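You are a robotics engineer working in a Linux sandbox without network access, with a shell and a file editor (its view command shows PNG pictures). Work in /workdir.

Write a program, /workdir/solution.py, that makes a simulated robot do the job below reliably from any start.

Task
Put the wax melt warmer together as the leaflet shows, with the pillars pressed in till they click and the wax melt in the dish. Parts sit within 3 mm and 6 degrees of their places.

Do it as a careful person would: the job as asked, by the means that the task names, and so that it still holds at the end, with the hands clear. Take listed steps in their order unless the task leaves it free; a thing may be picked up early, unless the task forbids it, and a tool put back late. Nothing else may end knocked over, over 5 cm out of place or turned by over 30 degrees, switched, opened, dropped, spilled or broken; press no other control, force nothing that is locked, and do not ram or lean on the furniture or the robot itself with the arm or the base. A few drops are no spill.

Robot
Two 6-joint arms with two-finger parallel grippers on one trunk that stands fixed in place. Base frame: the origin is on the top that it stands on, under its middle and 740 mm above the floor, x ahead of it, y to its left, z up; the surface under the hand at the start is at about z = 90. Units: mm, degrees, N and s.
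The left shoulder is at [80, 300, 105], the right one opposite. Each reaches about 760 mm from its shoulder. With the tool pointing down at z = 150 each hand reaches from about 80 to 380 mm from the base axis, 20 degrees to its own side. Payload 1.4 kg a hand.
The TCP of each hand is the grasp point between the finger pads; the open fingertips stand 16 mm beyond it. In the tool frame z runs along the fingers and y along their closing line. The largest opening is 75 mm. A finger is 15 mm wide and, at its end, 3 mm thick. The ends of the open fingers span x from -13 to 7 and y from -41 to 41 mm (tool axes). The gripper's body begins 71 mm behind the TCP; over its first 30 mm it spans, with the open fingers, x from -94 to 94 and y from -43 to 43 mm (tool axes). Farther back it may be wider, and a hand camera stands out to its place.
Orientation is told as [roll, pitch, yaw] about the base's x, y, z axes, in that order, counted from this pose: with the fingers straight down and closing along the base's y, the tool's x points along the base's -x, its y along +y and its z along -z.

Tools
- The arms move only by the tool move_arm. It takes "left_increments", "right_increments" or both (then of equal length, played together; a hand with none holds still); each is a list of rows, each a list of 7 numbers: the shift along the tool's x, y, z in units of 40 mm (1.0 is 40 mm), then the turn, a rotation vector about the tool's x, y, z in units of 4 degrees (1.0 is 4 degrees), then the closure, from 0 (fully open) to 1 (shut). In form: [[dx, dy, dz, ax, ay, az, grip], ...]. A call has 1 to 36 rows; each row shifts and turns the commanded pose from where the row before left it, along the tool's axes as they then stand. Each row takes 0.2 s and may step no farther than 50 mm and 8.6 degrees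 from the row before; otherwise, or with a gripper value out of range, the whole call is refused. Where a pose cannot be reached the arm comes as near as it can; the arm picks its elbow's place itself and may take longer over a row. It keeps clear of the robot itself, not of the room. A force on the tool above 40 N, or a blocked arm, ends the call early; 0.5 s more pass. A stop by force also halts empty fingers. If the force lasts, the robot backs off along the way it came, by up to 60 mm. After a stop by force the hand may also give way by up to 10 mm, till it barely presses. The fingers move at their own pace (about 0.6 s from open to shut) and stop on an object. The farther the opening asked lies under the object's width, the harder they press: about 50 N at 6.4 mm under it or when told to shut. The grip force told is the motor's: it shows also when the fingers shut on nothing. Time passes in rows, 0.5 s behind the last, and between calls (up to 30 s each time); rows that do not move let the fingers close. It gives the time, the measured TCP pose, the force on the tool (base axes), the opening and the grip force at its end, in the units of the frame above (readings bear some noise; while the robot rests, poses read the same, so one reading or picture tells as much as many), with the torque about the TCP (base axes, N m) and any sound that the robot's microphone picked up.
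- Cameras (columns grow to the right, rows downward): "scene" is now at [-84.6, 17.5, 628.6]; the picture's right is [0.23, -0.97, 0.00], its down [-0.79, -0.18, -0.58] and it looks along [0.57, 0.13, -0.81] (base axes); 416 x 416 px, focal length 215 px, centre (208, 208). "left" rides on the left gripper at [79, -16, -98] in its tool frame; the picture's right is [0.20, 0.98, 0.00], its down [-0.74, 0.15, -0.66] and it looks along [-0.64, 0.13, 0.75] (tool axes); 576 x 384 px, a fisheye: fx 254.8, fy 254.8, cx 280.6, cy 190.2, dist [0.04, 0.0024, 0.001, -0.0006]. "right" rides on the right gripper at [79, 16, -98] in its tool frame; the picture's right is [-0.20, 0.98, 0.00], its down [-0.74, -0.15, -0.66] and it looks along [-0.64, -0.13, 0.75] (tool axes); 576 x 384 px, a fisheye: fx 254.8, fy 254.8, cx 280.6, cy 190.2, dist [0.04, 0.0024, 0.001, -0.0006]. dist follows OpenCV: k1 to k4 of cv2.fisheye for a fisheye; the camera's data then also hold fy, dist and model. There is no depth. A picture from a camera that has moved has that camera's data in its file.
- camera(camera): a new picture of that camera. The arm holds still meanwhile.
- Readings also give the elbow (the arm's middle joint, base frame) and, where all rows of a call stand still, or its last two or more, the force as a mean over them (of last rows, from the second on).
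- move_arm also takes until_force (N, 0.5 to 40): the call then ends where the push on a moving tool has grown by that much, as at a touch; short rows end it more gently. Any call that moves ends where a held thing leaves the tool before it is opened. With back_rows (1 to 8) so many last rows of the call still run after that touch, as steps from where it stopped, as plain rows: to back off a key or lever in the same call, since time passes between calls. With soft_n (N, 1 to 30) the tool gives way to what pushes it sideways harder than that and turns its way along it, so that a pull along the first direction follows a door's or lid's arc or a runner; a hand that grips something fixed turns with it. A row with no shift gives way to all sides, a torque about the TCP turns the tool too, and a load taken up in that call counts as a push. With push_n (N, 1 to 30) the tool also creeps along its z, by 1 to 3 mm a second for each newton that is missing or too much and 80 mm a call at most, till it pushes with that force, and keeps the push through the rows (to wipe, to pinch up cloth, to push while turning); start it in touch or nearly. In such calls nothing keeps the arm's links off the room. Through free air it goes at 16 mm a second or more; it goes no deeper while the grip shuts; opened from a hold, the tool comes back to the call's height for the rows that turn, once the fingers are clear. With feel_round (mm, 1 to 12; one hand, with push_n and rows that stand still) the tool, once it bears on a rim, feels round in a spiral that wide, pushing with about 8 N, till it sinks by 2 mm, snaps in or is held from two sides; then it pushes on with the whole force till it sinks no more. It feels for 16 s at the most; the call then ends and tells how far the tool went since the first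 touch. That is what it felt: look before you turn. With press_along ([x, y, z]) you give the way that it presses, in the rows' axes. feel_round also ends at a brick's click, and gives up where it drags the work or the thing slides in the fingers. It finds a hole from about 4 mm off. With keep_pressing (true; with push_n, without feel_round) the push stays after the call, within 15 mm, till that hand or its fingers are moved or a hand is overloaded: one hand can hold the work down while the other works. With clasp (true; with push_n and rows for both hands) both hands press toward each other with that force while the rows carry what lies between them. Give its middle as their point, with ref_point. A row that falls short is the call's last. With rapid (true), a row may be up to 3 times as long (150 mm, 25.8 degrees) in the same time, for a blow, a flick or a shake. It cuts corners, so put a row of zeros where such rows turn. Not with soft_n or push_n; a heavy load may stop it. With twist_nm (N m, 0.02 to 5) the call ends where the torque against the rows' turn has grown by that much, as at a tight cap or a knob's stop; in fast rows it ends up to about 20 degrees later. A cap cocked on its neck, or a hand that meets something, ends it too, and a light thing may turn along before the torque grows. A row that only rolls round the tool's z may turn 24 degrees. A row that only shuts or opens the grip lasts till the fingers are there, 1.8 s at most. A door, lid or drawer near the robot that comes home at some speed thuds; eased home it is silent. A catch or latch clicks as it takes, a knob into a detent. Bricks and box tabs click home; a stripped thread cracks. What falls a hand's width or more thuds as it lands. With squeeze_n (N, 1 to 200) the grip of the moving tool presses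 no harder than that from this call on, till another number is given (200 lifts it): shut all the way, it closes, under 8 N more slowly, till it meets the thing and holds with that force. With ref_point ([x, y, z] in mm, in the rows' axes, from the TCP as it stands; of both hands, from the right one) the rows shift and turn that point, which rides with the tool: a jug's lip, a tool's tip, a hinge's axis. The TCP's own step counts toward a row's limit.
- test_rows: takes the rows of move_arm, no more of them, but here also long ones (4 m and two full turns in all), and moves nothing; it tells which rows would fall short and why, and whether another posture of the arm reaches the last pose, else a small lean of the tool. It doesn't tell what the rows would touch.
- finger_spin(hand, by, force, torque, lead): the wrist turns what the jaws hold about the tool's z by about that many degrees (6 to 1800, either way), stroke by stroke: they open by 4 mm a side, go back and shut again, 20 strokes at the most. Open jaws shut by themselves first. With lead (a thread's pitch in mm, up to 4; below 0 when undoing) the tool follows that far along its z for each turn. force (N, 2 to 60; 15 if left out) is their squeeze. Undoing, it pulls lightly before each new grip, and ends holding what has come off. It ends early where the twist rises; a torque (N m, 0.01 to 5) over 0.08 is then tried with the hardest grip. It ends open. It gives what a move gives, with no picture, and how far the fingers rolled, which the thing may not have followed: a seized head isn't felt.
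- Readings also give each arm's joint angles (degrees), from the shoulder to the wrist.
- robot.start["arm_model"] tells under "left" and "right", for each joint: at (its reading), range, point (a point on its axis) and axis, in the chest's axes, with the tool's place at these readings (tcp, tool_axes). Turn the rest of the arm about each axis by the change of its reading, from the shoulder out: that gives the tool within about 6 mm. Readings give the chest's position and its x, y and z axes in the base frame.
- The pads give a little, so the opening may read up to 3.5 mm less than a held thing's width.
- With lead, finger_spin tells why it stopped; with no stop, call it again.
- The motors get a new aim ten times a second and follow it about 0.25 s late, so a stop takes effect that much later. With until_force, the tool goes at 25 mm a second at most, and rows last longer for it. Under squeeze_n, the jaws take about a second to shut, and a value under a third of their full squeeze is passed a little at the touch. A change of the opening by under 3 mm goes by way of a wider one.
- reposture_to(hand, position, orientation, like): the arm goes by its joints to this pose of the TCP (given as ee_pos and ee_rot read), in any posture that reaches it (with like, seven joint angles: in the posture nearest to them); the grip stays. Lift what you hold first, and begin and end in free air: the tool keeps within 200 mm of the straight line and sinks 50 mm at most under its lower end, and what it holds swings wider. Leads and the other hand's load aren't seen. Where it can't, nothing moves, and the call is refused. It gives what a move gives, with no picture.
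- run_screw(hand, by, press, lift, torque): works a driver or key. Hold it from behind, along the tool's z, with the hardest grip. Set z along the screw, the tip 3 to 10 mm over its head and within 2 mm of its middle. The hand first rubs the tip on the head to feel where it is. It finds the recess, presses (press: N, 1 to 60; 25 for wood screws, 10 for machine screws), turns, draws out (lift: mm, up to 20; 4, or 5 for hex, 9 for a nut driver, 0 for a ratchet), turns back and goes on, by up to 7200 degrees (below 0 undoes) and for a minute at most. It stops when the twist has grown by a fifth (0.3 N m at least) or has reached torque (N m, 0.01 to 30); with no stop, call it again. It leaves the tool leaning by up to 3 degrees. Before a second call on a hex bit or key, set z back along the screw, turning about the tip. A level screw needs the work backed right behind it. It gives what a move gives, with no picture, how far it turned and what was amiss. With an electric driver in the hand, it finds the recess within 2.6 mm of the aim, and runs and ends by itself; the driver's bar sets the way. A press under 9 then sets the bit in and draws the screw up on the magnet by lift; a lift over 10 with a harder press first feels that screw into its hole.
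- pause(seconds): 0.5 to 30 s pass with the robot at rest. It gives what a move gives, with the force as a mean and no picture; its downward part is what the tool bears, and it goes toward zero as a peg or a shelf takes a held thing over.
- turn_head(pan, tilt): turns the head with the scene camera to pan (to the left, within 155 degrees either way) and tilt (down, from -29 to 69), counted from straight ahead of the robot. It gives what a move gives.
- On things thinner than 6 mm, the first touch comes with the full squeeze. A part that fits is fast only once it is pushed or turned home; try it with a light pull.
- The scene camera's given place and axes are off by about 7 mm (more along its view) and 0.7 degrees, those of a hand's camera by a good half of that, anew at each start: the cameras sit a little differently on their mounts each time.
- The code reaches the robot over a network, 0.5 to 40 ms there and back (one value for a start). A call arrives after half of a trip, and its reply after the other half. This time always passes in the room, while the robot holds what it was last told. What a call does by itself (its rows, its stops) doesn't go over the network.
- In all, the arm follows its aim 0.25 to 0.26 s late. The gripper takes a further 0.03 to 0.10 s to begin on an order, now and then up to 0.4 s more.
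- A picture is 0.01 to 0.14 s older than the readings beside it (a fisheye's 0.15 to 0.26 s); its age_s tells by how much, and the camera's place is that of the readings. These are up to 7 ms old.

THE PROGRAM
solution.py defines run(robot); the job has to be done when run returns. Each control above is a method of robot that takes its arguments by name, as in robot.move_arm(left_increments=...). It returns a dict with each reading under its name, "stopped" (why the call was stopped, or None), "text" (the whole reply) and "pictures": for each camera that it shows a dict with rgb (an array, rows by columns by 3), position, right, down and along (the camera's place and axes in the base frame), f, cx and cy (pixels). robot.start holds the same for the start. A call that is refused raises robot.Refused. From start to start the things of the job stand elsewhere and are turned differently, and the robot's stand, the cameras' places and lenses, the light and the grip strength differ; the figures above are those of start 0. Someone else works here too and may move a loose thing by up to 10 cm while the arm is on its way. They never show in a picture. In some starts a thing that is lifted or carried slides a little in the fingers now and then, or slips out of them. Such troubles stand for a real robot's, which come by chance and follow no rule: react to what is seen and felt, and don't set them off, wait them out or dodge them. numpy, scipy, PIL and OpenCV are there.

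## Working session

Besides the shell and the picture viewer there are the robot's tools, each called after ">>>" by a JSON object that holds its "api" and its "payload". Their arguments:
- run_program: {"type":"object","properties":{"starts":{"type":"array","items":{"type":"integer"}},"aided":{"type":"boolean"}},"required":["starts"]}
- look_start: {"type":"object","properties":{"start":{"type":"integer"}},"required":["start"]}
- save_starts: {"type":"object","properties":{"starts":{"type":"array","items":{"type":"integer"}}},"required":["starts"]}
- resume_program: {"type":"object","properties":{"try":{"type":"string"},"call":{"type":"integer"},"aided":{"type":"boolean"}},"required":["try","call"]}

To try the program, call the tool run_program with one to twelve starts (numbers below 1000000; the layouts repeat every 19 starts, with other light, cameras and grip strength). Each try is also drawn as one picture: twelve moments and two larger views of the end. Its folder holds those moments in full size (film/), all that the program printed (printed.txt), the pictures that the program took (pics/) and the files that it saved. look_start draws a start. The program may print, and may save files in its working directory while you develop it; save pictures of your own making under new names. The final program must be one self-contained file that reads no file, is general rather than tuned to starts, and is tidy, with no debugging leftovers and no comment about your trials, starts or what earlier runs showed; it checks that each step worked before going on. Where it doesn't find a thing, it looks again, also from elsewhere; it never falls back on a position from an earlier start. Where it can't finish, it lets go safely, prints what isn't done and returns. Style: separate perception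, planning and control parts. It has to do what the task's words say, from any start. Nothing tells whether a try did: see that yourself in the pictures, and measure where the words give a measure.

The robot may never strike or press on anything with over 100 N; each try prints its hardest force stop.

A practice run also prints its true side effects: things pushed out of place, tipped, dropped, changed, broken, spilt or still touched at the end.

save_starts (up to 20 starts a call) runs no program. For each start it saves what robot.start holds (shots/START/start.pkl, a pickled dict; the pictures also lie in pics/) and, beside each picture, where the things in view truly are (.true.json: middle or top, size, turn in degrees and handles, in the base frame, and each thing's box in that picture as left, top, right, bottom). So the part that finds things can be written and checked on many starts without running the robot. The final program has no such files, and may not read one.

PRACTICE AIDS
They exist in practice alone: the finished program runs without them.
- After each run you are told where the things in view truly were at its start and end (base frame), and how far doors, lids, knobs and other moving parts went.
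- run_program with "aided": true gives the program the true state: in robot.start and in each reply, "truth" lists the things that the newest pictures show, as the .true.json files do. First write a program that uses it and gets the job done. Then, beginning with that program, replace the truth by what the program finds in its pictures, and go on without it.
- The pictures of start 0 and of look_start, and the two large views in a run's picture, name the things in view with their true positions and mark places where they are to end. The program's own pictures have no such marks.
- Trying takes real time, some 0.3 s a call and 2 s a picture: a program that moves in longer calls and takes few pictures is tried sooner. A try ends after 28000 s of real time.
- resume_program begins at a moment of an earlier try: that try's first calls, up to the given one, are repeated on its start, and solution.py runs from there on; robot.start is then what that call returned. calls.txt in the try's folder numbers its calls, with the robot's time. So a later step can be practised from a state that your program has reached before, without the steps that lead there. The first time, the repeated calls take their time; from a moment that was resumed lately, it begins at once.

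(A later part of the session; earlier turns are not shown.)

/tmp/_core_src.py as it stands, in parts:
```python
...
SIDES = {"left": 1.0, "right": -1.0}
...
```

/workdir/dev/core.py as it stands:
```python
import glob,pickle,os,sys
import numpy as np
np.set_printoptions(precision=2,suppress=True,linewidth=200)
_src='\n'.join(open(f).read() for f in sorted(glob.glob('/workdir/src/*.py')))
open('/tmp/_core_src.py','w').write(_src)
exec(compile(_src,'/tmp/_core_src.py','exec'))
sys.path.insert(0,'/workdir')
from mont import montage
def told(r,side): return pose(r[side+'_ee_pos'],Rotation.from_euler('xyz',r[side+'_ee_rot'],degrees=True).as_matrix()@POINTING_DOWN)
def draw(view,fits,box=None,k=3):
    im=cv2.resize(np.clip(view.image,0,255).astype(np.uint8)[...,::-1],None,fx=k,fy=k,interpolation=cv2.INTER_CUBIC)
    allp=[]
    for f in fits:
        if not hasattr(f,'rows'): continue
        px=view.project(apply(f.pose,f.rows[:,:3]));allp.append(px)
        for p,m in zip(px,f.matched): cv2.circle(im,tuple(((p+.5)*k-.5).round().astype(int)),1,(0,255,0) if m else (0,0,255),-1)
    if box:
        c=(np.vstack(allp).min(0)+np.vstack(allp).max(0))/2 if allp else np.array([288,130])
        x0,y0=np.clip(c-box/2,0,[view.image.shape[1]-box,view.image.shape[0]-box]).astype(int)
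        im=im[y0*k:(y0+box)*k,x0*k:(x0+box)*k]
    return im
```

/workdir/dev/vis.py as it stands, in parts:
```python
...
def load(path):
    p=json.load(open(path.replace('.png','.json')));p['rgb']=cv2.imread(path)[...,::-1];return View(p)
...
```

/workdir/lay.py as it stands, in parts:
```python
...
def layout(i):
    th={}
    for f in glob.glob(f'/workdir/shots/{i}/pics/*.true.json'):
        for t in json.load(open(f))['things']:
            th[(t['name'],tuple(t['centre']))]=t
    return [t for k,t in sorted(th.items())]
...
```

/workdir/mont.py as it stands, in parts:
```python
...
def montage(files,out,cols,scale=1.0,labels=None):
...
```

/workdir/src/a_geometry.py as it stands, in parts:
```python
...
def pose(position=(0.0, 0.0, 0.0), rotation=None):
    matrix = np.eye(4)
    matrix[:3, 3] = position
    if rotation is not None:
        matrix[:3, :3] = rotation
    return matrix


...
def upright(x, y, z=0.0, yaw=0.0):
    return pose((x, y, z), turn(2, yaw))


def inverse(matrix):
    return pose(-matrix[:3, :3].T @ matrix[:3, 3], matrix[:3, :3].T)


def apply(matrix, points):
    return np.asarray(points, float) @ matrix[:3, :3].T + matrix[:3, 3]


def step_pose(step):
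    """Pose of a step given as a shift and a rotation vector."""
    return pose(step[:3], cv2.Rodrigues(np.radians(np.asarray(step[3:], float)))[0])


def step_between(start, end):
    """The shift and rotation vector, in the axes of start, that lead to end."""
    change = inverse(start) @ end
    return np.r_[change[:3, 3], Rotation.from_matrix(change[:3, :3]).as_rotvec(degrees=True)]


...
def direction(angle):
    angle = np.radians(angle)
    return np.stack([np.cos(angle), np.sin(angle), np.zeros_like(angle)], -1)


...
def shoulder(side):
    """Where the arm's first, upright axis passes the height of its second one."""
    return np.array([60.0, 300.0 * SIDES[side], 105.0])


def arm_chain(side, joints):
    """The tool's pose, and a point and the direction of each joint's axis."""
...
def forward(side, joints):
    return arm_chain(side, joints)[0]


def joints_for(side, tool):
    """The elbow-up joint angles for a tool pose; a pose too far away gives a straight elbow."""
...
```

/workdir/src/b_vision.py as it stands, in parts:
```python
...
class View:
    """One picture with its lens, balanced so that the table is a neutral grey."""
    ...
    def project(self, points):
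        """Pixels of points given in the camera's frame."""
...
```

```bash
cd /workdir && cat dev/kin.py dev/e3.py; cat lay.py; python3 lay.py; cat t4.py t7.py lp.py mont.py
```

```text
import numpy as np, cv2, time, pickle
from scipy.spatial.transform import Rotation as Rot
np.set_printoptions(precision=2,suppress=True,linewidth=200)
R0=np.diag([-1.,1,-1])
SIGN={'left':1.0,'right':-1.0}
def rx(a): return Rot.from_rotvec([np.radians(a),0,0]).as_matrix()
def ry(a): return Rot.from_rotvec([0,np.radians(a),0]).as_matrix()
def rz(a): return Rot.from_rotvec([0,0,np.radians(a)]).as_matrix()
def rmat(rpy): return Rot.from_euler('xyz',rpy,degrees=True).as_matrix()@R0
def rpy(R): return Rot.from_matrix(R@R0).as_euler('xyz',degrees=True)
def pose(p,R):
    T=np.eye(4);T[:3,:3]=R;T[:3,3]=p;return T
def fk(side,q):
    s=SIGN[side]
    R=rz(-s*q[0]);p=np.array([60,300*s,105.])+R@[20,0,0]
    R=R@ry(q[1]);p=p+R@[0,0,264]
    R=R@ry(q[2]-90);p=p+R@[245,0,60]
    R=R@ry(q[3]-90);p=p+R@[0,0,-74]
    R=R@rx(s*(q[4]-90))@rz(s*q[5])@R0
    return pose(p+R@[44,0,166.3],R)
def ik(side,T):
    s=SIGN[side];R=T[:3,:3]
    w=T[:3,3]-R@[44,0,166.3]-[60,300*s,105]
    az=np.degrees(np.arctan2(w[1],w[0]))
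    phi,a,b=Rot.from_matrix(rz(-az)@R@R0).as_euler('YXZ',degrees=True)
    x=np.hypot(w[0],w[1])-20+74*np.sin(np.radians(phi));h=w[2]+74*np.cos(np.radians(phi))
    L2=np.hypot(245,60);c=(x*x+h*h-264**2-L2**2)/(2*264*L2)
    if abs(c)>1: return None
    e=np.arccos(c);q3=np.degrees(e+np.arctan2(60,245))
    q2=90-np.degrees(np.arctan2(h,x)+np.arctan2(L2*np.sin(e),264+L2*np.cos(e)))
    return np.array([-s*az,q2,q3,phi+180-q2-q3,90+s*a,s*b])
def tool(side,p,pitch=0,twist=0,az=None):
    s=SIGN[side]
    if az is None: az=np.degrees(np.arctan2(p[1]-300*s,p[0]-60))
    return pose(p,rz(az+twist)@ry(-pitch)@R0)
def rows_of(path,g):
    out=[]
    for A,B in zip(path[:-1],path[1:]):
        D=np.linalg.inv(A)@B
        out.append([float(v) for v in (*(D[:3,3]/40),*(np.degrees(Rot.from_matrix(D[:3,:3]).as_rotvec())/4),g)])
    return out
def line(A,B,step=30,ang=6):
    rv=Rot.from_matrix(A[:3,:3].T@B[:3,:3]).as_rotvec()
    n=int(max(1,np.ceil(np.linalg.norm(B[:3,3]-A[:3,3])/step),np.ceil(np.degrees(np.linalg.norm(rv))/ang)))
    return [pose(A[:3,3]+(B[:3,3]-A[:3,3])*k/n,A[:3,:3]@Rot.from_rotvec(rv*k/n).as_matrix()) for k in range(n+1)]
def jq(r,side): return np.array(r[side+'_joint angles'])[[0,1,3,4,5,6]]
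def meas(r,side): return pose(r[side+'_ee_pos'],rmat(r[side+'_ee_rot']))
class Dev:
    def __init__(s,robot):
        s.robot=robot;s.out=open('dev.txt','w');s.r=robot.start;s.log=[];s.cmd={h:meas(s.r,h) for h in SIGN};s.g={h:max(0,1-s.r[h+'_gripper_width']/75) for h in SIGN}
    def show(s,h,tag=''):
        r=s.r;M=meas(r,h);C=s.cmd[h]
        extra={k:v for k,v in r.items() if k not in s.robot.start and k not in('taken',) and 'allow' not in k}
        extra={k:v for k,v in extra.items() if 'mean' not in k}
        print(f"{tag} t={r['time_s']} {h} pos",M[:3,3],'err',M[:3,3]-C[:3,3],np.degrees(Rot.from_matrix(M[:3,:3]@C[:3,:3].T).as_rotvec()),'F',r[h+'_force'],'w',r[h+'_gripper_width'],r[h+'_gripper_force'],'stop',r['stopped'],extra,file=s.out,flush=True)
    def send(s,h,path,g=None,tag='',**kw):
        if g is not None: s.g[h]=g
        rows=rows_of(path,s.g[h])
        s.r=s.robot.move_arm(**{h+'_increments':rows},**kw);s.cmd[h]=path[-1]
        s.log.append(dict(kind='move',side=h,cmd=path[-1],tag=tag,kw=kw,r={k:v for k,v in s.r.items() if k!='pictures'}))
        s.show(h,tag);return s.r
    def go(s,h,T,g=None,tag='',step=30,ang=6,hold=0,**kw):
        return s.send(h,line(s.cmd[h],T,step,ang)+[T]*hold,g,tag,**kw)
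    def goj(s,h,T,g=None,tag='',hold=0):
        a=ik(h,s.cmd[h]);b=ik(h,T)
        for n in range(1,34):
            P=[fk(h,a+(b-a)*k/n) for k in range(n+1)]
            r=np.array(rows_of(P,0))
            if np.linalg.norm(r[:,:3],axis=1).max()<1 and np.linalg.norm(r[:,3:6],axis=1).max()<1.9: break
        return s.send(h,P+[P[-1]]*hold,g,tag)
    def pic(s,c,tag=''):
        r=s.robot.camera(camera=c)
        s.log.append(dict(kind='pic',cam=c,tag=tag,pic=r['pictures'][c],truth=r.get('truth'),r={k:v for k,v in s.r.items() if k!='pictures'}))
        return r
    def save(s): pickle.dump(s.log,open('log.pkl','wb'))

LO=np.array([-140,-80,20,-85,10,-112]);HI=np.array([165,112,170,86,170,112])
def ok(h,G):
    q=ik(h,G);return q is not None and (q>LO).all() and (q<HI).all()
def run(robot):
    d=Dev(robot);h='left'
    T={t['name']:t for t in robot.start['truth']}
    d.go(h,tool(h,[330,300,175],12))
    d.goj(h,tool(h,[230,130,130],-5))
    d.goj('right',tool('right',[290,-290,150],5))
    d.goj('right',tool('right',[210,-130,120],0))
    for g in (0,.2,.4,.6,.8,1,0):
        for a in SIGN: d.go(a,d.cmd[a],g,hold=3);d.pic(a,f'fingers {g}')
    d.goj('right',tool('right',[200,-90,130],45))
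    d.goj(h,tool(h,[290,130,120],0,az=-20),hold=2);d.pic('right','gripper');d.pic('scene')
    d.goj(h,tool(h,[290,110,120],0,az=-110),hold=2);d.pic('right','gripper');d.pic('scene')
    d.goj(h,tool(h,[290,130,120],0,az=50),hold=2);d.pic('right','gripper');d.pic('scene')
    d.goj('right',tool('right',[220,-250,150],0))
    for name in ['tealight','melt dish','wax melt']:
        c=np.array(T[name]['centre']);u=c[:2]-[60,300];u=u/np.linalg.norm(u)
        d.goj(h,tool(h,[*(c[:2]-60*u),150],20))
        for z,pitch,dr in ((100,15,-10),(55,10,-10),(55,25,0),(30,10,-10)):
            d.goj(h,tool(h,[*(c[:2]+dr*u),z],pitch),hold=2);d.pic(h,name)
        d.goj(h,tool(h,[*(c[:2]-60*u),150],20))
    d.goj(h,tool(h,[440,298,160],15),hold=2);d.pic(h,'pillar')
    d.goj(h,tool(h,[470,298,135],15,30),hold=2);d.pic(h,'pillar')
    d.goj(h,tool(h,[470,298,135],15,-30),hold=2);d.pic(h,'pillar')
    d.goj(h,tool(h,[461,298,135],15,0),hold=2);d.pic(h,'pillar')
    d.go(h,tool(h,[461,298,88],15,0),.4,hold=2);d.pic(h,'pillar')
    d.go(h,d.cmd[h],1,hold=4);d.pic(h,'pillar held')
    d.go(h,tool(h,[461,298,130],15,0),step=6,hold=2);d.pic(h,'pillar held')
    d.goj(h,tool(h,[300,150,130],15,0),hold=2);d.pic(h,'pillar held')
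    d.goj(h,tool(h,[260,60,150],15,0),hold=2);d.pic(h,'pillar held')
    d.goj('right',tool('right',[215,-40,90],42),hold=2);d.pic('right','pillar side')
    d.save()
import pickle,json,glob,numpy as np
def layout(i):
    th={}
    for f in glob.glob(f'/workdir/shots/{i}/pics/*.true.json'):
        for t in json.load(open(f))['things']:
            th[(t['name'],tuple(t['centre']))]=t
    return [t for k,t in sorted(th.items())]
if __name__=='__main__':
  for i in range(19):
    L=layout(i);o=''
    for n in ['slate base','tealight','brass pillar','dish ring','melt dish','wax melt']:
        for t in L:
            if t['name']==n:
                c=np.array(t['centre'][:2])
                o+=f" {n.split()[-1][:4]} {np.linalg.norm(c-[60,300]):3.0f}/{np.linalg.norm(c-[60,-300]):3.0f}"
    print(f'{i:2}',o)
  print('max z of tcp for pitch, radius')
  for th in [0,5,10,15,20,25,30,35,40,45,50,60]:
    t=np.radians(th);row=[]
    for r in range(120,700,40):
        zs=[]
        for z in range(10,400,2):
            x=r-20-(240.3*np.sin(t)-44*np.cos(t));h=z-105+240.3*np.cos(t)+44*np.sin(t)
            d=np.hypot(x,h);L2=np.hypot(245,60)
            if d>264+L2-4: continue
            a=np.arccos((d*d-264**2-L2**2)/(2*264*L2))
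            q3=np.degrees(a)+13.76
            q2=90-np.degrees(np.arctan2(h,x)+np.arctan2(L2*np.sin(a),264+L2*np.cos(a)))
            q4=180-th-q2-q3
            if q4<86 and q3<173 and q2>-86: zs.append(z)
        row.append(max(zs) if zs else 0)
    print(f'{th:3}',' '.join(f'{v:4}' for v in row))
  print('   ',' '.join(f'{v:4}' for v in range(120,700,40)))
 0  base 155/483 teal 386/766 pill 431/648 pill 433/688 pill 441/730 ring 346/410 dish 561/507 melt 300/558
 1  base 210/764 teal 255/687 pill 303/642 pill 332/686 pill 364/729 ring 249/488 dish 344/287 melt 424/801
 2  base 285/529 teal 283/713 pill 368/650 pill 392/694 pill 420/739 ring 281/363 dish 476/450 melt 219/731
 3  base 291/629 teal 581/914 pill 383/738 pill 416/783 pill 451/827 ring 235/433 dish 458/340 melt 497/453
 4  base 194/556 teal 198/692 pill 331/640 pill 371/676 pill 411/712 ring 277/350 dish 420/482 melt 433/607
 5  base 292/593 teal 333/455 pill 403/721 pill 446/755 pill 490/790 ring 350/310 dish 498/358 melt 289/759
 6  base 683/454 teal 212/669 pill 330/602 pill 363/580 pill 397/561 ring 394/308 dish 497/387 melt 328/763
 7  base 276/596 teal 250/720 pill 437/729 pill 469/774 pill 503/819 ring 272/452 dish 443/452 melt 188/754
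 8  base 342/793 teal 219/514 pill 269/572 pill 302/608 pill 337/646 ring 307/348 dish 485/398 melt 573/849
 9  base 309/763 teal 409/578 pill 440/708 pill 469/753 pill 500/797 ring 219/553 dish 541/476 melt 449/644
10  base 226/499 teal 305/652 pill 425/526 pill 430/570 pill 439/614 ring 389/213 dish 505/426 melt 197/700
11  base 348/277 teal 294/494 pill 367/576 pill 354/613 pill 346/652 ring 545/303 dish 504/443 melt 170/613
12  base 248/656 teal 315/535 pill 447/725 pill 474/770 pill 504/815 ring 258/428 dish 427/345 melt 411/793
13  base 212/656 teal 313/442 pill 373/678 pill 394/723 pill 418/768 ring 221/390 dish 405/413 melt 349/754
14  base 477/893 teal 292/734 pill 334/689 pill 370/731 pill 408/773 ring 309/463 dish 478/459 melt 300/615
15  base 362/360 teal 338/799 pill 430/676 pill 444/720 pill 461/764 ring 316/546 dish 130/502 melt 396/755
16  base 298/533 teal 541/828 pill 466/636 pill 485/680 pill 508/726 ring 313/317 dish 413/370 melt 383/707
17  base 412/230 teal 218/431 pill 321/610 pill 337/573 pill 358/537 ring 525/422 dish 635/284 melt 240/516
18  base 343/574 teal 197/737 pill 405/738 pill 443/781 ring 170/497 dish 336/358 melt 203/678
max z of tcp for pitch, radius
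  0  148  162  170  170  164  152  134  104   60    0    0    0    0    0    0
  5  160  176  186  190  186  176  160  136   98   32    0    0    0    0    0
 10  172  190  204  208  208  202  188  166  134   82    0    0    0    0    0
 15  184  206  222  228  230  226  214  196  168  122   38    0    0    0    0
 20  198  224  240  250  252  250  240  224  198  158   90    0    0    0    0
 25  214  242  260  270  276  274  266  250  228  190  132   50    0    0    0
 30  232  262  282  294  298  298  292  278  256  220  170  104    0    0    0
 35  252  282  304  316  322  322  316  304  284  248  204  148   66    0    0
 40  274  306  326  340  348  348  342  330  308  276  236  186  118    0    0
 45  298  330  352  366  372  372  368  354  332  302  266  222  164   78    0
 50  324  356  376  390  396  398  392  376  354  328  296  254  202  132    0
 60  382  398  398  398  398  398  398  398  398  378  350  316  274  218  140
     120  160  200  240  280  320  360  400  440  480  520  560  600  640  680
import sys;sys.path.insert(0,'dev')
from fit0 import *;from kin import *
from scipy.optimize import least_squares
res=pickle.load(open('v/poses.pkl','rb'))
def grav(q):
    # approximate gravity torque shape on joints
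    T=fk('left',q);c=T[:3,3]-T[:3,:3]@[30,0,110]
    out=[]
    for k in range(6):
        d=np.zeros(6);d[k]=.01;T2=fk('left',q+d);c2=T2[:3,3]-T2[:3,:3]@[30,0,110]
        out.append(-(c2[2]-c[2])/np.radians(.01)/100)
    return np.array(out)
for run,L in res.items():
    M=inv(meas(L[0]['r'],'left'))@L[0]['Trep']
    for e in L:
        e['q']=ik('left',e['Trep']@inv(M));e['g']=grav(e['q'])
    for mode in ['off','off+mount','off+mount+sag','all']:
        def errs(x):
            out=[]
            for e in L:
                k=0 if e['name']=='slate base' else 1
                O=e['O']@exp6(np.r_[x[12+3*k:14+3*k],0,0,0,x[14+3*k]])
                C=fk('left',e['q']+x[:6]+x[18:24]*e['g']+x[24:30]*(e['q']-[30,10,90,70,90,0])/50)@M@exp6(x[6:12])
                out.append(log6(inv(e['Tco'])@inv(C)@O))
            return np.array(out)
        sig=np.r_[[3]*6,np.array([4,4,4,.4,.4,.4])*(1 if 'off'!=mode else .001),[.3]*6,np.full(6,1 if mode in('off+mount+sag','all') else .001),np.full(6,1 if mode=='all' else .001)]
        good=np.array([np.sqrt(np.diag(e['cov']))[3:].max()<.25 for e in L])
        f=lambda x:np.r_[(errs(x*sig)[good]/[.5,.5,.5,.25,.25,.25]).ravel(),x]
        x=least_squares(f,np.zeros(30),loss='cauchy',f_scale=2).x*sig
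        E=errs(x)[good]
        print(run,mode,'dq',x[:6],'mount',x[6:12],'sag',x[18:24],'gain',x[24:],'\n     mad',1.48*np.median(np.abs(E),0),good.sum())
    print(errs(x)[-8:])
import sys;sys.path.insert(0,'dev')
from core import *
res={}
for run in ['005_start5','005_start24','005_start2','006_start5']:
  log=pickle.load(open(f'runs/{run}/log.pkl','rb'));out=[];ims=[]
  fing=[]
  for j,e in enumerate(log):
    if e['kind']!='pic' or e['cam']!='left': continue
    v=View(e['pic']);M=inverse(told(e['r'],'left'))@v.told_pose;w=e['r']['left_gripper_width']
    if w>60:
        ff=Fit(v,lambda T:finger_edges(inverse(T)[:3,3],w),inverse(M),np.diag([5,5,5,.3,.3,.3])**2,reaches=(10,8,5,3,2,2))
        if ff.share>.9: fing.append(step_between(M,inverse(ff.pose)))
    S={s.name:s for s in (BASE,RING,TEALIGHT,DISH,MELT)}.get(e['tag'])
    if S is None: continue
    t=[t for t in e['truth'] if t['name']==S.name][0];O=upright(*t['centre'][:2],0,t['yaw'])
    C=inverse(v.told_pose)
    hs=[s.placed(inverse(M)) for s in hand_solids(w)]
    def edges_at(T,f=S.edges):
        rows=f(inverse(T)[:3,3]);P=apply(T,rows[:,:3])
        return rows[~np.any([s.hides(np.zeros(3),P,3.) for s in hs],0)]
    g=np.stack(np.meshgrid(np.arange(-20,21,1.5),np.arange(-20,21,1.5),0),-1).reshape(-1,3)+O[:3,3]
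    T=C@O
    sc=edge_scores(v,edges_at(T,S.outline),np.repeat(T[None,:3,:3],len(g),0),apply(C,g),1.5)
    T=C@pose(g[sc.argmax()],O[:3,:3])
    cov=np.diag([10,10,6,3,3,3])**2
    f=Fit(v,edges_at,T,cov)
    out.append(dict(name=S.name,fit=f,O=O,M=M,told=v.told_pose,j=j,view=v,score=sc.max(),hist=[x for x in log[:j] if x['kind']=='move' and x['side']=='left'][-2:]))
    ims.append(draw(v,[f],110 if S.radius<30 else 170,4 if S.radius<30 else 2))
  fing=np.array(fing);print(run,np.median(fing,0),fing.std(0),len(fing))
  print(' share',np.array([o['fit'].share for o in out]));print(' score',np.array([o['score'] for o in out]))
  res[run]=(out,np.median(fing,0))
  if run[:3]=='006': montage(ims,'v/a.png',4)
  if run=='005_start24': montage(ims[14:19]+ims[34:39],'v/b.png',5)
pickle.dump(res,open('v/fits.pkl','wb'))
import pickle,cv2,sys
from mont import montage
def pics(run,*tags):
    return [e for e in pickle.load(open(f'/workdir/runs/{run}/log.pkl','rb')) if e['kind']=='pic' and (not tags or any(e['tag'].startswith(t) for t in tags))]
def bgr(e): return e['pic']['rgb'][...,::-1].copy()
import sys,cv2,numpy as np
def montage(files,out,cols,scale=1.0,labels=None):
    ims=[cv2.imread(f) if isinstance(f,str) else f for f in files]
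    ims=[cv2.resize(i,None,fx=scale,fy=scale,interpolation=cv2.INTER_CUBIC if scale>1 else cv2.INTER_AREA) for i in ims]
    h=max(i.shape[0] for i in ims);w=max(i.shape[1] for i in ims)
    rows=(len(ims)+cols-1)//cols
    M=np.zeros((rows*h,cols*w,3),np.uint8)
    for k,i in enumerate(ims):
        r,c=divmod(k,cols)
        M[r*h:r*h+i.shape[0],c*w:c*w+i.shape[1]]=i
        lab=labels[k] if labels else (files[k][-28:] if isinstance(files[k],str) else str(k))
        cv2.putText(M,lab,(c*w+3,r*h+12),0,0.4,(0,255,255),1)
    cv2.imwrite(out,M)
if __name__=='__main__':
    montage(sys.argv[4:],sys.argv[1],int(sys.argv[2]),float(sys.argv[3]))
```

```bash
cd /workdir && python3 mont.py v/a.png 5 0.75 $(for i in 0 1 2 3 4 5 6 7 8 9 10 11 12 13 14 15 16 17 18; do echo shots/$i/pics/000_scene.png; done) 2>&1; ls shots/0 shots/0/pics start0/pics runs/006_start5; cat shots/0/pics/000_scene.true.json | head -c 3000
```

```text
runs/006_start5:
calls.txt
dev.txt
film
film.png
log.pkl
pics
printed.txt
solution.py

shots/0:
pics
start.pkl

shots/0/pics:
000_left.json
000_left.png
000_left.true.json
000_right.json
000_right.png
000_right.true.json
000_scene.json
000_scene.png
000_scene.true.json

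start0/pics:
000_left.json
000_left.png
000_right.json
000_right.png
000_scene.json
000_scene.png
{"time_s": 0.0, "things": [{"name": "slate base", "centre": [151.0, 174.0, 11.0], "size": [116.0, 116.0, 22.0], "yaw": -15.0, "tilt": 0, "foot_top_z": [0.0, 22.0], "box": [155, 238, 195, 278]}, {"name": "tealight", "centre": [440.0, 365.0, 8.0], "size": [38.0, 38.0, 16.0], "yaw": 94.0, "tilt": 0, "foot_top_z": [0.0, 16.0], "box": [146, 173, 157, 183]}, {"name": "dish ring", "centre": [289.0, 40.0, 5.0], "size": [108.0, 108.0, 9.0], "yaw": -89.0, "tilt": 0, "foot_top_z": [0.0, 9.0], "box": [211, 214, 244, 244]}, {"name": "melt dish", "centre": [500.0, -48.0, 16.0], "size": [58.0, 58.0, 32.0], "yaw": 100.0, "tilt": 0, "foot_top_z": [0.0, 32.0], "box": [253, 176, 269, 191]}, {"name": "wax melt", "centre": [337.0, 184.0, 10.0], "size": [29.0, 29.0, 19.0], "yaw": 149.0, "tilt": 0, "foot_top_z": [0.0, 19.0], "box": [185, 203, 194, 213]}, {"name": "brass pillar", "centre": [501.0, 282.0, 60.0], "size": [15.0, 15.0, 98.0], "yaw": -105.0, "tilt": 0, "foot_top_z": [11.0, 109.0], "box": [174, 157, 179, 170]}, {"name": "brass pillar", "centre": [489.0, 238.0, 60.0], "size": [15.0, 15.0, 98.0], "yaw": -105.0, "tilt": 0, "foot_top_z": [11.0, 109.0], "box": [183, 155, 188, 174]}, {"name": "brass pillar", "centre": [478.0, 195.0, 60.0], "size": [15.0, 15.0, 98.0], "yaw": -105.0, "tilt": 0, "foot_top_z": [11.0, 109.0], "box": [194, 159, 199, 178]}, {"name": "pillar rack", "centre": [489.0, 238.0, 11.0], "size": [140.0, 50.0, 22.0], "yaw": -105.0, "tilt": 0, "foot_top_z": [0.0, 22.0], "box": [168, 164, 205, 186]}, {"name": "warmer leaflet", "centre": [672.0, 183.0, 133.0], "size": [420.0, 193.0, 265.0], "yaw": -135.0, "tilt": 0, "foot_top_z": [0.0, 265.0], "box": [170, 62, 265, 188]}, {"name":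 "second window handle", "centre": [555.0, -263.0, 487.0], "handles": [[549.0, -258.0, 448.0]], "moves": "turns", "axis": [-0.71, 0.71, 0.0], "pivot": [579.0, -288.0, 528.0], "now": 0.0, "shut_open": [0.0, 90.0], "box": [387, 19, 416, 71]}]}
```

View /workdir/v/a.png

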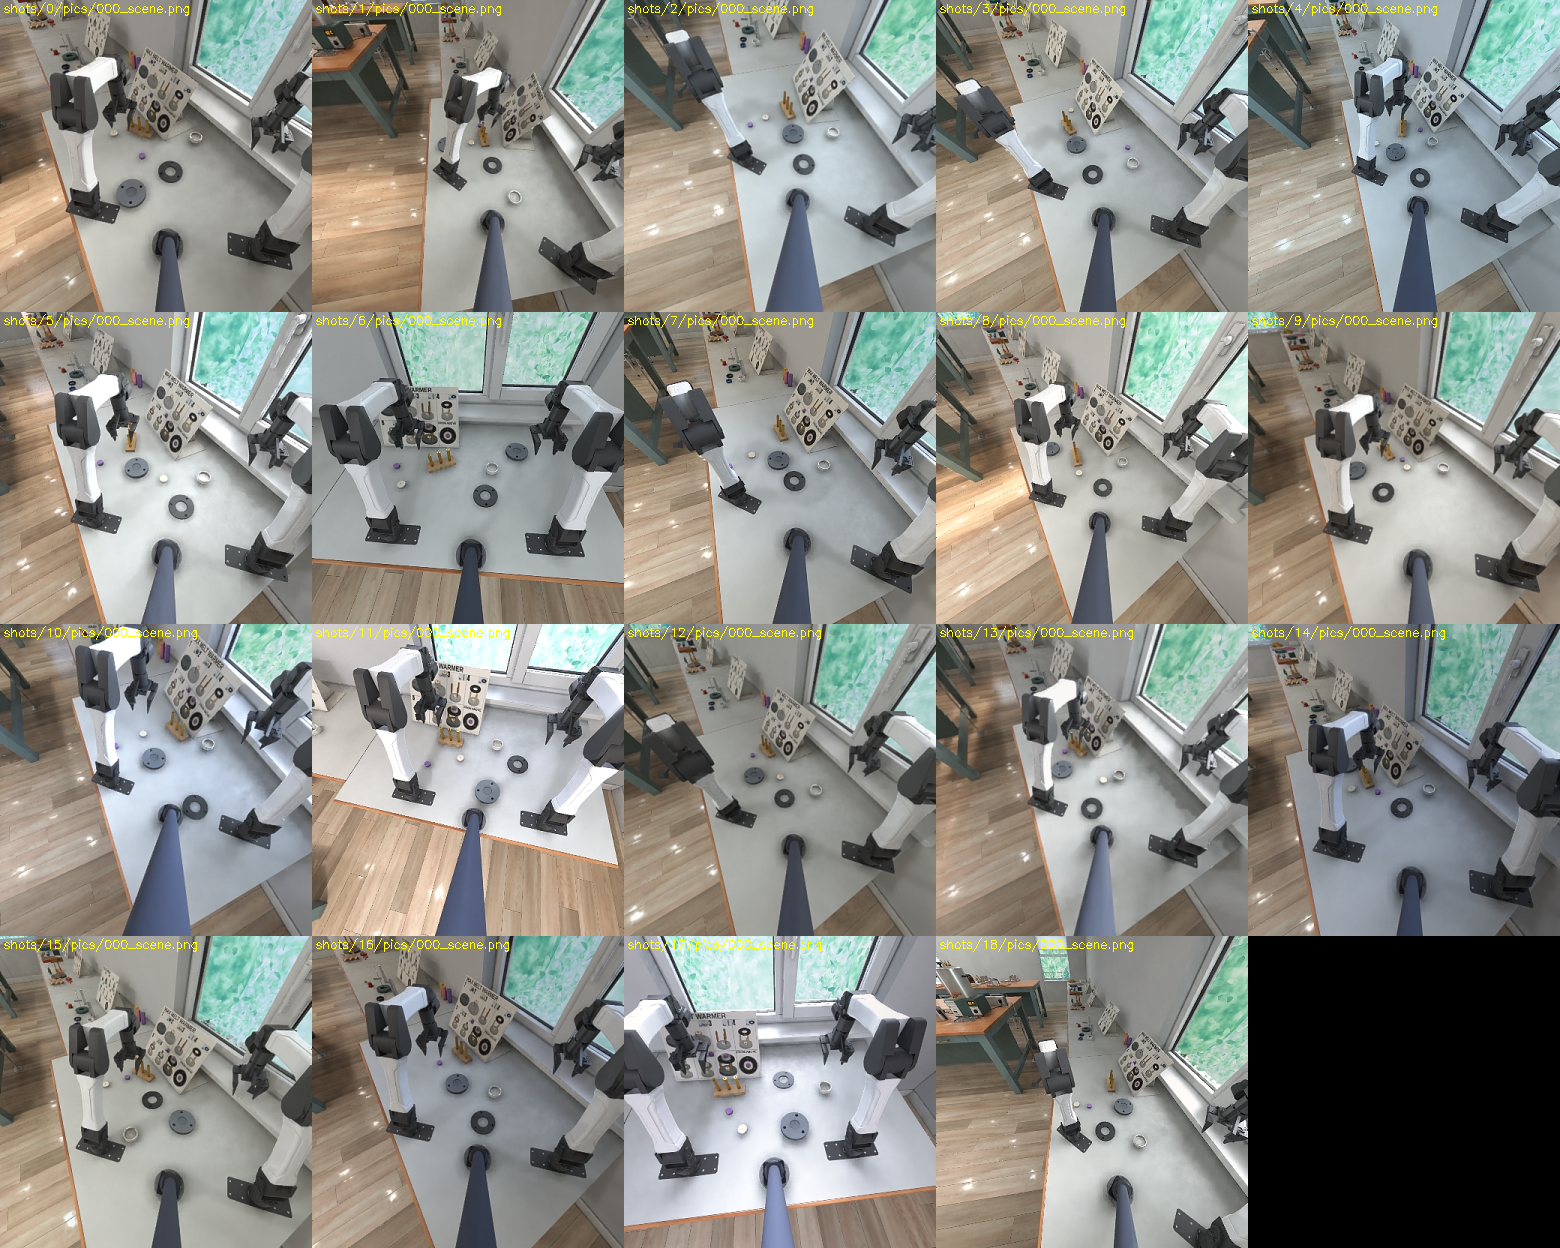

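View /workdir/start0/pics/000_scene.png

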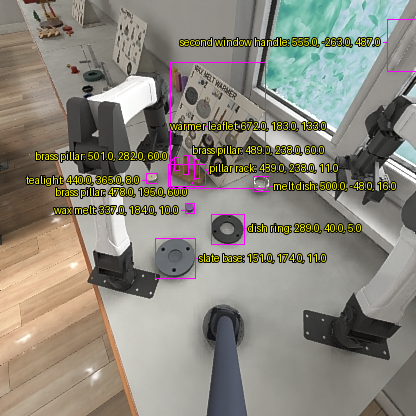

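```bash
cd /workdir && cat > t8.py <<'EOF'
import sys;sys.path.insert(0,'dev')
from core import *
import __main__
from scipy.optimize import least_squares
res=pickle.load(open('v/fits.pkl','rb'))
def grav(side,q):
    T,P,A=arm_chain(side,q)
    # masses: hand 0.9, wrist .5, forearm .6, upper .8
    ms=[(apply(T,[-30,0,-110]),0.9,5),(P[4],0.35,4),(P[3],0.35,3),((P[2]+P[3])/2,0.5,2),(P[2],0.5,1),((P[1]+P[2])/2,0.6,1)]
    out=np.zeros(6)
    for c,m,last in ms:
        for k in range(last+1): out[k]+=np.cross(c-P[k],[0,0,-9.81*m])@A[k]/1000
    return out
for run,(L,fm) in res.items():
    L=[e for e in L if e['name'] in('slate base','dish ring')]
    if not L: continue
    for e in L:
        e['q']=joints_for('left',e['told']@inverse(e['M']));e['g']=grav('left',e['q'])
        h=e['hist'];e['dir']=np.sign(np.round(joints_for('left',h[-1]['cmd'])-joints_for('left',h[0]['cmd']),1))
    gm=np.mean([e['g'] for e in L],0)
    print(run,'grav mean',gm,'sd',np.std([e['g'] for e in L],0),'finger',fm)
    for mode in ['off','off+sag','off+sag+base','off+sag+base+dir','off+sag+dir+gain','off+sag+base+dir+gain']:
        def errs(x):
            out=[]
            for e in L:
                k=0 if e['name']=='slate base' else 1
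                O=e['O']@step_pose(np.r_[x[12+3*k:14+3*k],0,0,0,x[14+3*k]])
                B=pose(shoulder('left'))@step_pose(x[30:36])@pose(-shoulder('left'))
                C=B@forward('left',e['q']+x[:6]+x[18:24]*e['g']+x[24:30]*(e['q']-[30,10,90,70,90,0])/50+x[36:42]*e['dir'])@e['M']@step_pose(fm)@step_pose(x[6:12])
                out.append(step_between(e['fit'].pose,inverse(C)@O))
            return np.array(out)
        on=lambda k:1 if k in mode else .001
        sig=np.r_[[3]*6,[.4,.4,.4,.3,.3,.3],[.3]*6,np.array([1,.5,.5,2,2,2])*on('sag'),np.full(6,on('gain')),np.array([2,2,2,1,1,1])*on('base'),np.full(6,.5*on('dir'))]
        W=[np.linalg.cholesky(np.linalg.inv(e['fit'].covariance*2+np.diag([.3,.3,.3,.1,.1,.1])**2)).T for e in L]
        f=lambda x:np.r_[np.concatenate([w@r for w,r in zip(W,errs(x*sig))]),x]
        s=least_squares(f,np.zeros(42),loss='cauchy',f_scale=2);x=s.x*sig
        E=errs(x)
        print(' ',mode,'cost %.0f'%s.cost,'mad',1.48*np.median(np.abs(E),0),'\n      dq',x[:6],'mount',x[6:12],'sag',x[18:24],'\n      gain',x[24:30],'base',x[30:36],'dir',x[36:])
EOF
time python3 t8.py
```

```text
005_start5 grav mean [ 0.    5.75  4.64  0.08  0.01 -0.  ] sd [0.   1.6  0.13 0.13 0.05 0.01] finger [-0.16  2.73  3.83 -0.13  0.01 -0.02]
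  off cost 311 mad [1.03 0.8  2.51 0.43 0.99 0.28] 
      dq [-0.29 -0.38  1.16 -1.34 -0.54  2.28] mount [-0.15 -0.32 -1.09 -0.34  0.01  0.33] sag [ 0.  0.  0.  0. -0.  0.] 
      gain [-0.  0.  0. -0. -0.  0.] base [-0.  0. -0.  0. -0.  0.] dir [-0. -0.  0.  0.  0. -0.]
  off+sag cost 281 mad [0.57 0.76 1.08 0.5  0.63 0.25] 
      dq [-0.43 -1.61 -3.58 -0.62 -0.62  2.28] mount [-0.28 -0.61 -1.1  -0.11 -0.13  0.57] sag [-0.    0.21  0.87  0.3   1.03  0.35] 
      gain [ 0. -0.  0.  0. -0. -0.] base [ 0.  0. -0.  0. -0.  0.] dir [-0. -0. -0.  0.  0. -0.]
  off+sag+base cost 113 mad [0.5  0.66 0.36 0.23 0.2  0.2 ] 
      dq [-0.17  0.49  1.82 -1.27 -1.    2.19] mount [-0.1  -0.47 -1.   -0.09 -0.04  0.17] sag [ 0.   -0.01 -0.19  0.57  1.42  0.13] 
      gain [-0. -0.  0.  0. -0. -0.] base [-0.77  3.2   0.59 -0.07 -1.38  0.02] dir [-0. -0.  0. -0.  0. -0.]
  off+sag+base+dir cost 99 mad [0.38 0.5  0.36 0.21 0.19 0.19] 
      dq [-0.15  0.71  1.77 -1.18 -0.99  2.41] mount [-0.14 -0.35 -1.82 -0.16 -0.03  0.23] sag [-0.   -0.01 -0.22  0.55  1.58 -0.02] 
      gain [-0. -0. -0.  0. -0. -0.] base [-0.75  3.4  -0.22 -0.09 -1.38  0.02] dir [-0.11 -0.05 -0.05 -0.02 -0.03 -0.07]
  off+sag+dir+gain cost 257 mad [0.6  0.73 1.05 0.55 0.6  0.25] 
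      dq [-0.32 -3.53 -1.23 -1.01 -0.52  2.35] mount [-0.3  -0.26 -1.94 -0.3  -0.14  0.45] sag [-0.    0.46  0.53  1.82 -0.05  0.46] 
      gain [ 0.09 -1.36 -0.24  0.69 -0.8  -0.03] base [ 0.  0. -0.  0. -0.  0.] dir [-0.08 -0.11 -0.05  0.04  0.01 -0.05]
  off+sag+base+dir+gain cost 97 mad [0.37 0.51 0.32 0.22 0.17 0.2 ] 
      dq [-0.1   0.53  1.2  -1.15 -0.97  2.39] mount [-0.13 -0.48 -1.3  -0.15 -0.04  0.21] sag [ 0.    0.03 -0.13  0.54  1.04 -0.06] 
      gain [-0.18 -0.4  -0.09 -0.11 -0.33 -0.13] base [-1.55  4.02  0.02 -0.1  -1.38  0.01] dir [-0.1  -0.04 -0.04 -0.01 -0.01 -0.04]
005_start24 grav mean [ 0.    5.77  4.64  0.08  0.01 -0.  ] sd [0.   1.6  0.13 0.13 0.05 0.01] finger [-1.61  4.42 -7.03 -0.09  0.15  0.39]
  off cost 316 mad [0.99 0.81 2.67 0.5  1.17 0.22] 
      dq [-0.23 -0.45  1.45 -1.47 -0.49  2.31] mount [-0.1  -0.23 -1.57 -0.73  0.08  0.34] sag [0. 0. 0. 0. 0. 0.] 
      gain [-0.  0. -0.  0. -0. -0.] base [-0.  0. -0.  0. -0.  0.] dir [-0. -0.  0. -0.  0. -0.]
  off+sag cost 280 mad [0.62 0.6  1.15 0.53 0.81 0.23] 
      dq [-0.42 -1.79 -1.82 -0.79 -0.6   2.35] mount [-0.25 -0.32 -1.99 -0.47 -0.11  0.64] sag [0.   0.22 0.56 0.59 1.41 0.35] 
      gain [-0. -0.  0.  0. -0. -0.] base [ 0.  0. -0.  0. -0.  0.] dir [-0. -0. -0.  0.  0. -0.]
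  off+sag+base cost 109 mad [0.53 0.51 0.49 0.23 0.21 0.19] 
      dq [-0.13  0.72  2.47 -1.28 -0.94  2.25] mount [-0.04 -0.61 -0.97 -0.38  0.05  0.15] sag [ 0.   -0.03 -0.33  0.65  1.55  0.01] 
      gain [-0. -0. -0.  0. -0. -0.] base [-1.99  3.14  0.22 -0.1  -1.51  0.01] dir [-0. -0.  0. -0.  0. -0.]
  off+sag+base+dir cost 93 mad [0.36 0.4  0.46 0.21 0.22 0.18] 
      dq [-0.14  0.92  2.63 -1.41 -0.96  2.39] mount [-0.1  -0.29 -1.88 -0.47  0.04  0.24] sag [ 0.   -0.03 -0.36  0.62  1.71  0.12] 
      gain [-0. -0. -0.  0. -0. -0.] base [-2.14  3.35  0.17 -0.11 -1.5   0.02] dir [-0.11 -0.06 -0.06 -0.04 -0.03 -0.1 ]
  off+sag+dir+gain cost 250 mad [0.67 0.61 1.06 0.51 0.79 0.17] 
      dq [-0.29 -2.92 -1.95 -1.22 -0.55  2.41] mount [-0.23 -0.18 -2.46 -0.64 -0.08  0.54] sag [-0.    0.36  0.71  2.34  0.2   0.29] 
      gain [ 0.21 -1.   -0.57  1.1  -0.68 -0.09] base [ 0.  0. -0.  0. -0.  0.] dir [-0.13 -0.07 -0.06 -0.02 -0.02 -0.08]
  off+sag+base+dir+gain cost 87 mad [0.44 0.36 0.42 0.23 0.21 0.15] 
      dq [-0.15  0.5   1.93 -1.27 -0.92  2.37] mount [-0.1  -0.38 -1.14 -0.52 -0.01  0.21] sag [-0.    0.04 -0.24  0.72  0.57  0.03] 
      gain [-0.11 -0.72 -0.35 -0.3  -0.62 -0.18] base [-2.93  3.52 -0.02 -0.14 -1.51  0.02] dir [-0.12 -0.05 -0.05 -0.03 -0.02 -0.06]
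005_start2 grav mean [ 0.    4.57  4.65  0.09  0.01 -0.  ] sd [0.   1.71 0.16 0.18 0.05 0.01] finger [-3.85  0.67  0.57 -0.16  0.03  0.06]
  off cost 239 mad [0.61 0.85 0.78 0.45 0.52 0.2 ] 
      dq [-0.95 -0.51  1.97  0.49  1.33 -1.35] mount [-0.17  2.35 -3.41 -0.35  0.04  0.6 ] sag [ 0. -0.  0.  0. -0.  0.] 
      gain [ 0. -0.  0. -0. -0. -0.] base [ 0. -0. -0.  0. -0.  0.] dir [-0. -0.  0. -0.  0. -0.]
  off+sag cost 191 mad [0.55 0.75 0.68 0.28 0.55 0.2 ] 
      dq [-0.17  1.65 -0.74  1.15  1.21 -1.09] mount [-0.17 -0.15 -0.19 -0.3  -0.01  0.94] sag [ 0.   -0.21  0.13 -0.12 -1.43  0.23] 
      gain [-0. -0. -0. -0.  0. -0.] base [ 0. -0.  0.  0. -0. -0.] dir [-0. -0. -0. -0.  0. -0.]
  off+sag+base cost 108 mad [0.42 0.47 0.34 0.31 0.21 0.16] 
      dq [ 0.42  0.72  2.59  1.19  0.79 -0.95] mount [-0.18 -0.43 -1.87 -0.39 -0.01  0.64] sag [-0.   -0.05 -0.4   0.79  1.    0.09] 
      gain [-0.  0. -0.  0. -0. -0.] base [ 8.44 -1.05 -0.54 -0.02 -0.89 -0.05] dir [-0. -0.  0. -0.  0. -0.]
  off+sag+base+dir cost 106 mad [0.42 0.47 0.33 0.33 0.27 0.15] 
      dq [ 0.17  1.09  1.17  1.19  0.81 -0.98] mount [-0.17 -0.69 -0.79 -0.28 -0.01  0.68] sag [ 0.   -0.08 -0.19  0.61  0.48  0.12] 
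      gain [-0.  0. -0.  0. -0. -0.] base [ 5.64 -1.46  0.05  0.03 -0.84 -0.02] dir [-0.02  0.01  0.02  0.01 -0.01 -0.08]
  off+sag+dir+gain cost 183 mad [0.53 0.64 0.71 0.28 0.54 0.17] 
      dq [-0.29  1.01 -0.75  1.04  1.34 -1.5 ] mount [-0.14 -0.21 -0.81 -0.35  0.05  0.59] sag [ 0.   -0.15  0.25  0.45 -0.36  0.53] 
      gain [-0.49 -0.24 -0.45  0.29 -0.39 -0.18] base [ 0.  0.  0.  0. -0.  0.] dir [ 0.06 -0.02 -0.04 -0.04  0.08  0.06]
  off+sag+base+dir+gain cost 100 mad [0.48 0.47 0.28 0.31 0.23 0.14] 
      dq [ 0.57  1.19  0.41  0.86  0.85 -1.03] mount [-0.18 -0.44 -1.51 -0.38 -0.03  0.55] sag [ 0.   -0.11  0.11  1.    0.32  0.14] 
      gain [-0.35  0.2  -0.41  0.28 -0.48 -0.17] base [ 7.54  0.01  0.77 -0.02 -0.91 -0.06] dir [ 0.01 -0.01 -0.01 -0.    0.02 -0.01]
real	2m56.155s
user	3m17.116s
sys	0m1.257s
```

```bash
cd /workdir && grep -E "fingers|^ t=" runs/006_start5/dev.txt | cut -c1-170 | sed -n 1,22p; cat > t9.py <<'EOF'
import sys;sys.path.insert(0,'dev')
from core import *
from lay import layout
for i in range(19):
    L=layout(i);lf=[t for t in L if 'leaflet' in t['name'] and t['size'][0]>400]
    lf=min(lf,key=lambda t:np.hypot(*t['centre'][:2]))
    T=upright(*lf['centre'][:2],0,lf['yaw'])
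    o=f"{i:2} {lf['centre']} {lf['yaw']} {lf['size']} sh {apply(inverse(T),shoulder('left'))[:2].round()} "
    for t in L:
        if t['name'] in('slate base','tealight','dish ring','melt dish','wax melt','pillar rack'):
            o+=f" {t['name'].split()[-1][:4]} {apply(inverse(T),t['centre'])[:2].round().astype(int)}"
    print(o)
ims=[]
for i in (6,17,16):
    s=pickle.load(open(f'shots/{i}/start.pkl','rb'));v=View(s['pictures']['scene']);C=inverse(v.told_pose)
    k=3;im=cv2.resize(s['pictures']['scene']['rgb'][...,::-1],None,fx=k,fy=k,interpolation=cv2.INTER_CUBIC)
    for side in SIDES:
        for z,r in((0,55),(70,55),(140,55)):
            P=direction(np.arange(0,360,10))*r+shoulder(side)*[1,1,0]+[0,0,z]
            cv2.polylines(im,[((v.project(apply(C,P))+.5)*k).astype(np.int32)],True,(0,255,0),1)
        q=np.array(s[side+'_joint angles'])[[0,1,3,4,5,6]];T,P,A=arm_chain(side,q)
        cv2.polylines(im,[((v.project(apply(C,np.r_[P,T[None,:3,3]]))+.5)*k).astype(np.int32)],False,(0,0,255),1)
    ims.append(im[200:1050])
montage(ims[:2],'v/a.png',1)
EOF
python3 t9.py
```

```text
 t=1.1 left pos [330.9 300.8 174.8] err [ 0.9  0.8 -0.2] [0.1  0.2  0.02] F [4.6, -0.5, 0.8] w 74.8 0.0 stop None {}
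 t=3.1 left pos [229.  131.2 129.1] err [-1.   1.2 -0.9] [-0.21 -0.21  0.1 ] F [1.6, -0.8, 2.1] w 74.8 0.1 stop None {}
 t=4.2 right pos [ 290.4 -289.1  151.5] err [0.4 0.9 1.5] [-0.    0.   -0.09] F [1.9, 0.4, 1.3] w 74.8 0.1 stop None {}
 t=6.1 right pos [ 209.7 -130.9  117.1] err [-0.3 -0.9 -2.9] [ 0.27  0.16 -0.38] F [0.1, -0.5, 0.1] w 74.8 0.1 stop None {}
 t=7.5 left pos [228.9 131.1 128.9] err [-1.1  1.1 -1.1] [-0.28 -0.14  0.01] F [0.1, -0.6, 0.4] w 74.8 0.2 stop None {}
 t=8.8 right pos [ 209.7 -131.   117.1] err [-0.3 -1.  -2.9] [ 0.27  0.16 -0.28] F [-0.8, 0.1, 0.2] w 74.8 0.1 stop None {}
 t=10.3 left pos [228.9 130.5 128.8] err [-1.1  0.5 -1.2] [-0.  -0.  -0.1] F [-1.7, 1.4, 0.0] w 59.8 0.1 stop None {}
 t=11.7 right pos [ 209.5 -131.   117.2] err [-0.5 -1.  -2.8] [0.27 0.16 0.02] F [0.1, -0.6, -0.1] w 60.1 0.1 stop None {}
 t=13.2 left pos [228.8 131.4 128.6] err [-1.2  1.4 -1.4] [-0.07  0.07  0.01] F [1.5, -1.1, 0.3] w 44.9 0.2 stop None {}
 t=14.8 right pos [ 209.5 -131.   117.2] err [-0.5 -1.  -2.8] [0.2  0.22 0.02] F [-1.3, -0.5, 0.8] w 44.9 0.0 stop None {}
 t=16.1 left pos [228.7 131.4 128.6] err [-1.3  1.4 -1.4] [-0.07  0.07  0.01] F [-0.6, -0.2, 0.3] w 30.0 0.1 stop None {}
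 t=17.7 right pos [ 209.5 -131.   117.1] err [-0.5 -1.  -2.9] [0.2  0.22 0.02] F [-0.1, 0.5, 0.8] w 30.0 0.0 stop None {}
 t=19.2 left pos [228.7 131.3 128.5] err [-1.3  1.3 -1.5] [-0.07  0.07  0.01] F [0.1, -0.4, 0.3] w 14.9 0.2 stop None {}
 t=20.7 right pos [ 209.5 -131.   117.1] err [-0.5 -1.  -2.9] [0.2  0.22 0.02] F [-0.4, -1.2, 0.1] w 14.7 0.1 stop None {}
 t=22.3 left pos [228.7 131.3 128.5] err [-1.3  1.3 -1.5] [-0.07  0.07  0.01] F [-0.3, 0.0, 0.3] w 0.2 40.3 stop None {}
 t=23.8 right pos [ 209.5 -131.   117.1] err [-0.5 -1.  -2.9] [0.2  0.22 0.02] F [-0.3, 0.0, -0.4] w 0.0 40.3 stop None {}
 t=25.6 left pos [229.  131.5 128.5] err [-1.   1.5 -1.5] [-0.07  0.07  0.01] F [-0.2, -1.1, 0.3] w 74.9 0.0 stop None {}
 t=27.3 right pos [ 209.5 -131.   117.1] err [-0.5 -1.  -2.9] [0.2  0.22 0.02] F [0.3, 0.0, -0.3] w 74.9 0.0 stop None {}
 t=29.3 right pos [199.2 -89.6 130.3] err [-0.8  0.4  0.3] [0.08 0.12 0.03] F [0.7, 1.3, 1.5] w 74.9 0.0 stop None {}
 t=31.0 left pos [288.9 132.1 120.6] err [-1.1  2.1  0.6] [ 0.07  0.19 -0.1 ] F [-2.0, 1.1, -0.9] w 74.9 0.1 stop None {}
 t=34.4 left pos [290.6 109.6 120.4] err [ 0.6 -0.4  0.4] [0.2  0.25 0.2 ] F [0.3, 0.7, -1.0] w 74.9 0.0 stop None {}
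 t=39.8 left pos [289.1 129.1 119.2] err [-0.9 -0.9 -0.8] [ 0.27  0.16 -0.4 ] F [1.5, -1.3, 1.3] w 74.9 0.1 stop None {}
 0 [672.0, 183.0, 133.0] -135.0 [420.0, 193.0, 265.0] sh [ 350. -515.]  ring [ 372 -170] dish [285  42] rack [  91 -168] base [ 375 -362] teal [  35 -293] melt [ 236 -238]
 1 [635.0, 183.0, 133.0] -149.0 [420.0, 193.0, 265.0] sh [ 433. -396.]  ring [ 343 -164] dish [519 -63] rack [ 148 -225] base [ 229 -449] teal [ 197 -300] melt [  33 -254]Traceback (most recent call last):
  File "/workdir/t9.py", line 6, in <module>
    lf=min(lf,key=lambda t:np.hypot(*t['centre'][:2]))
ValueError: min() iterable argument is empty
```

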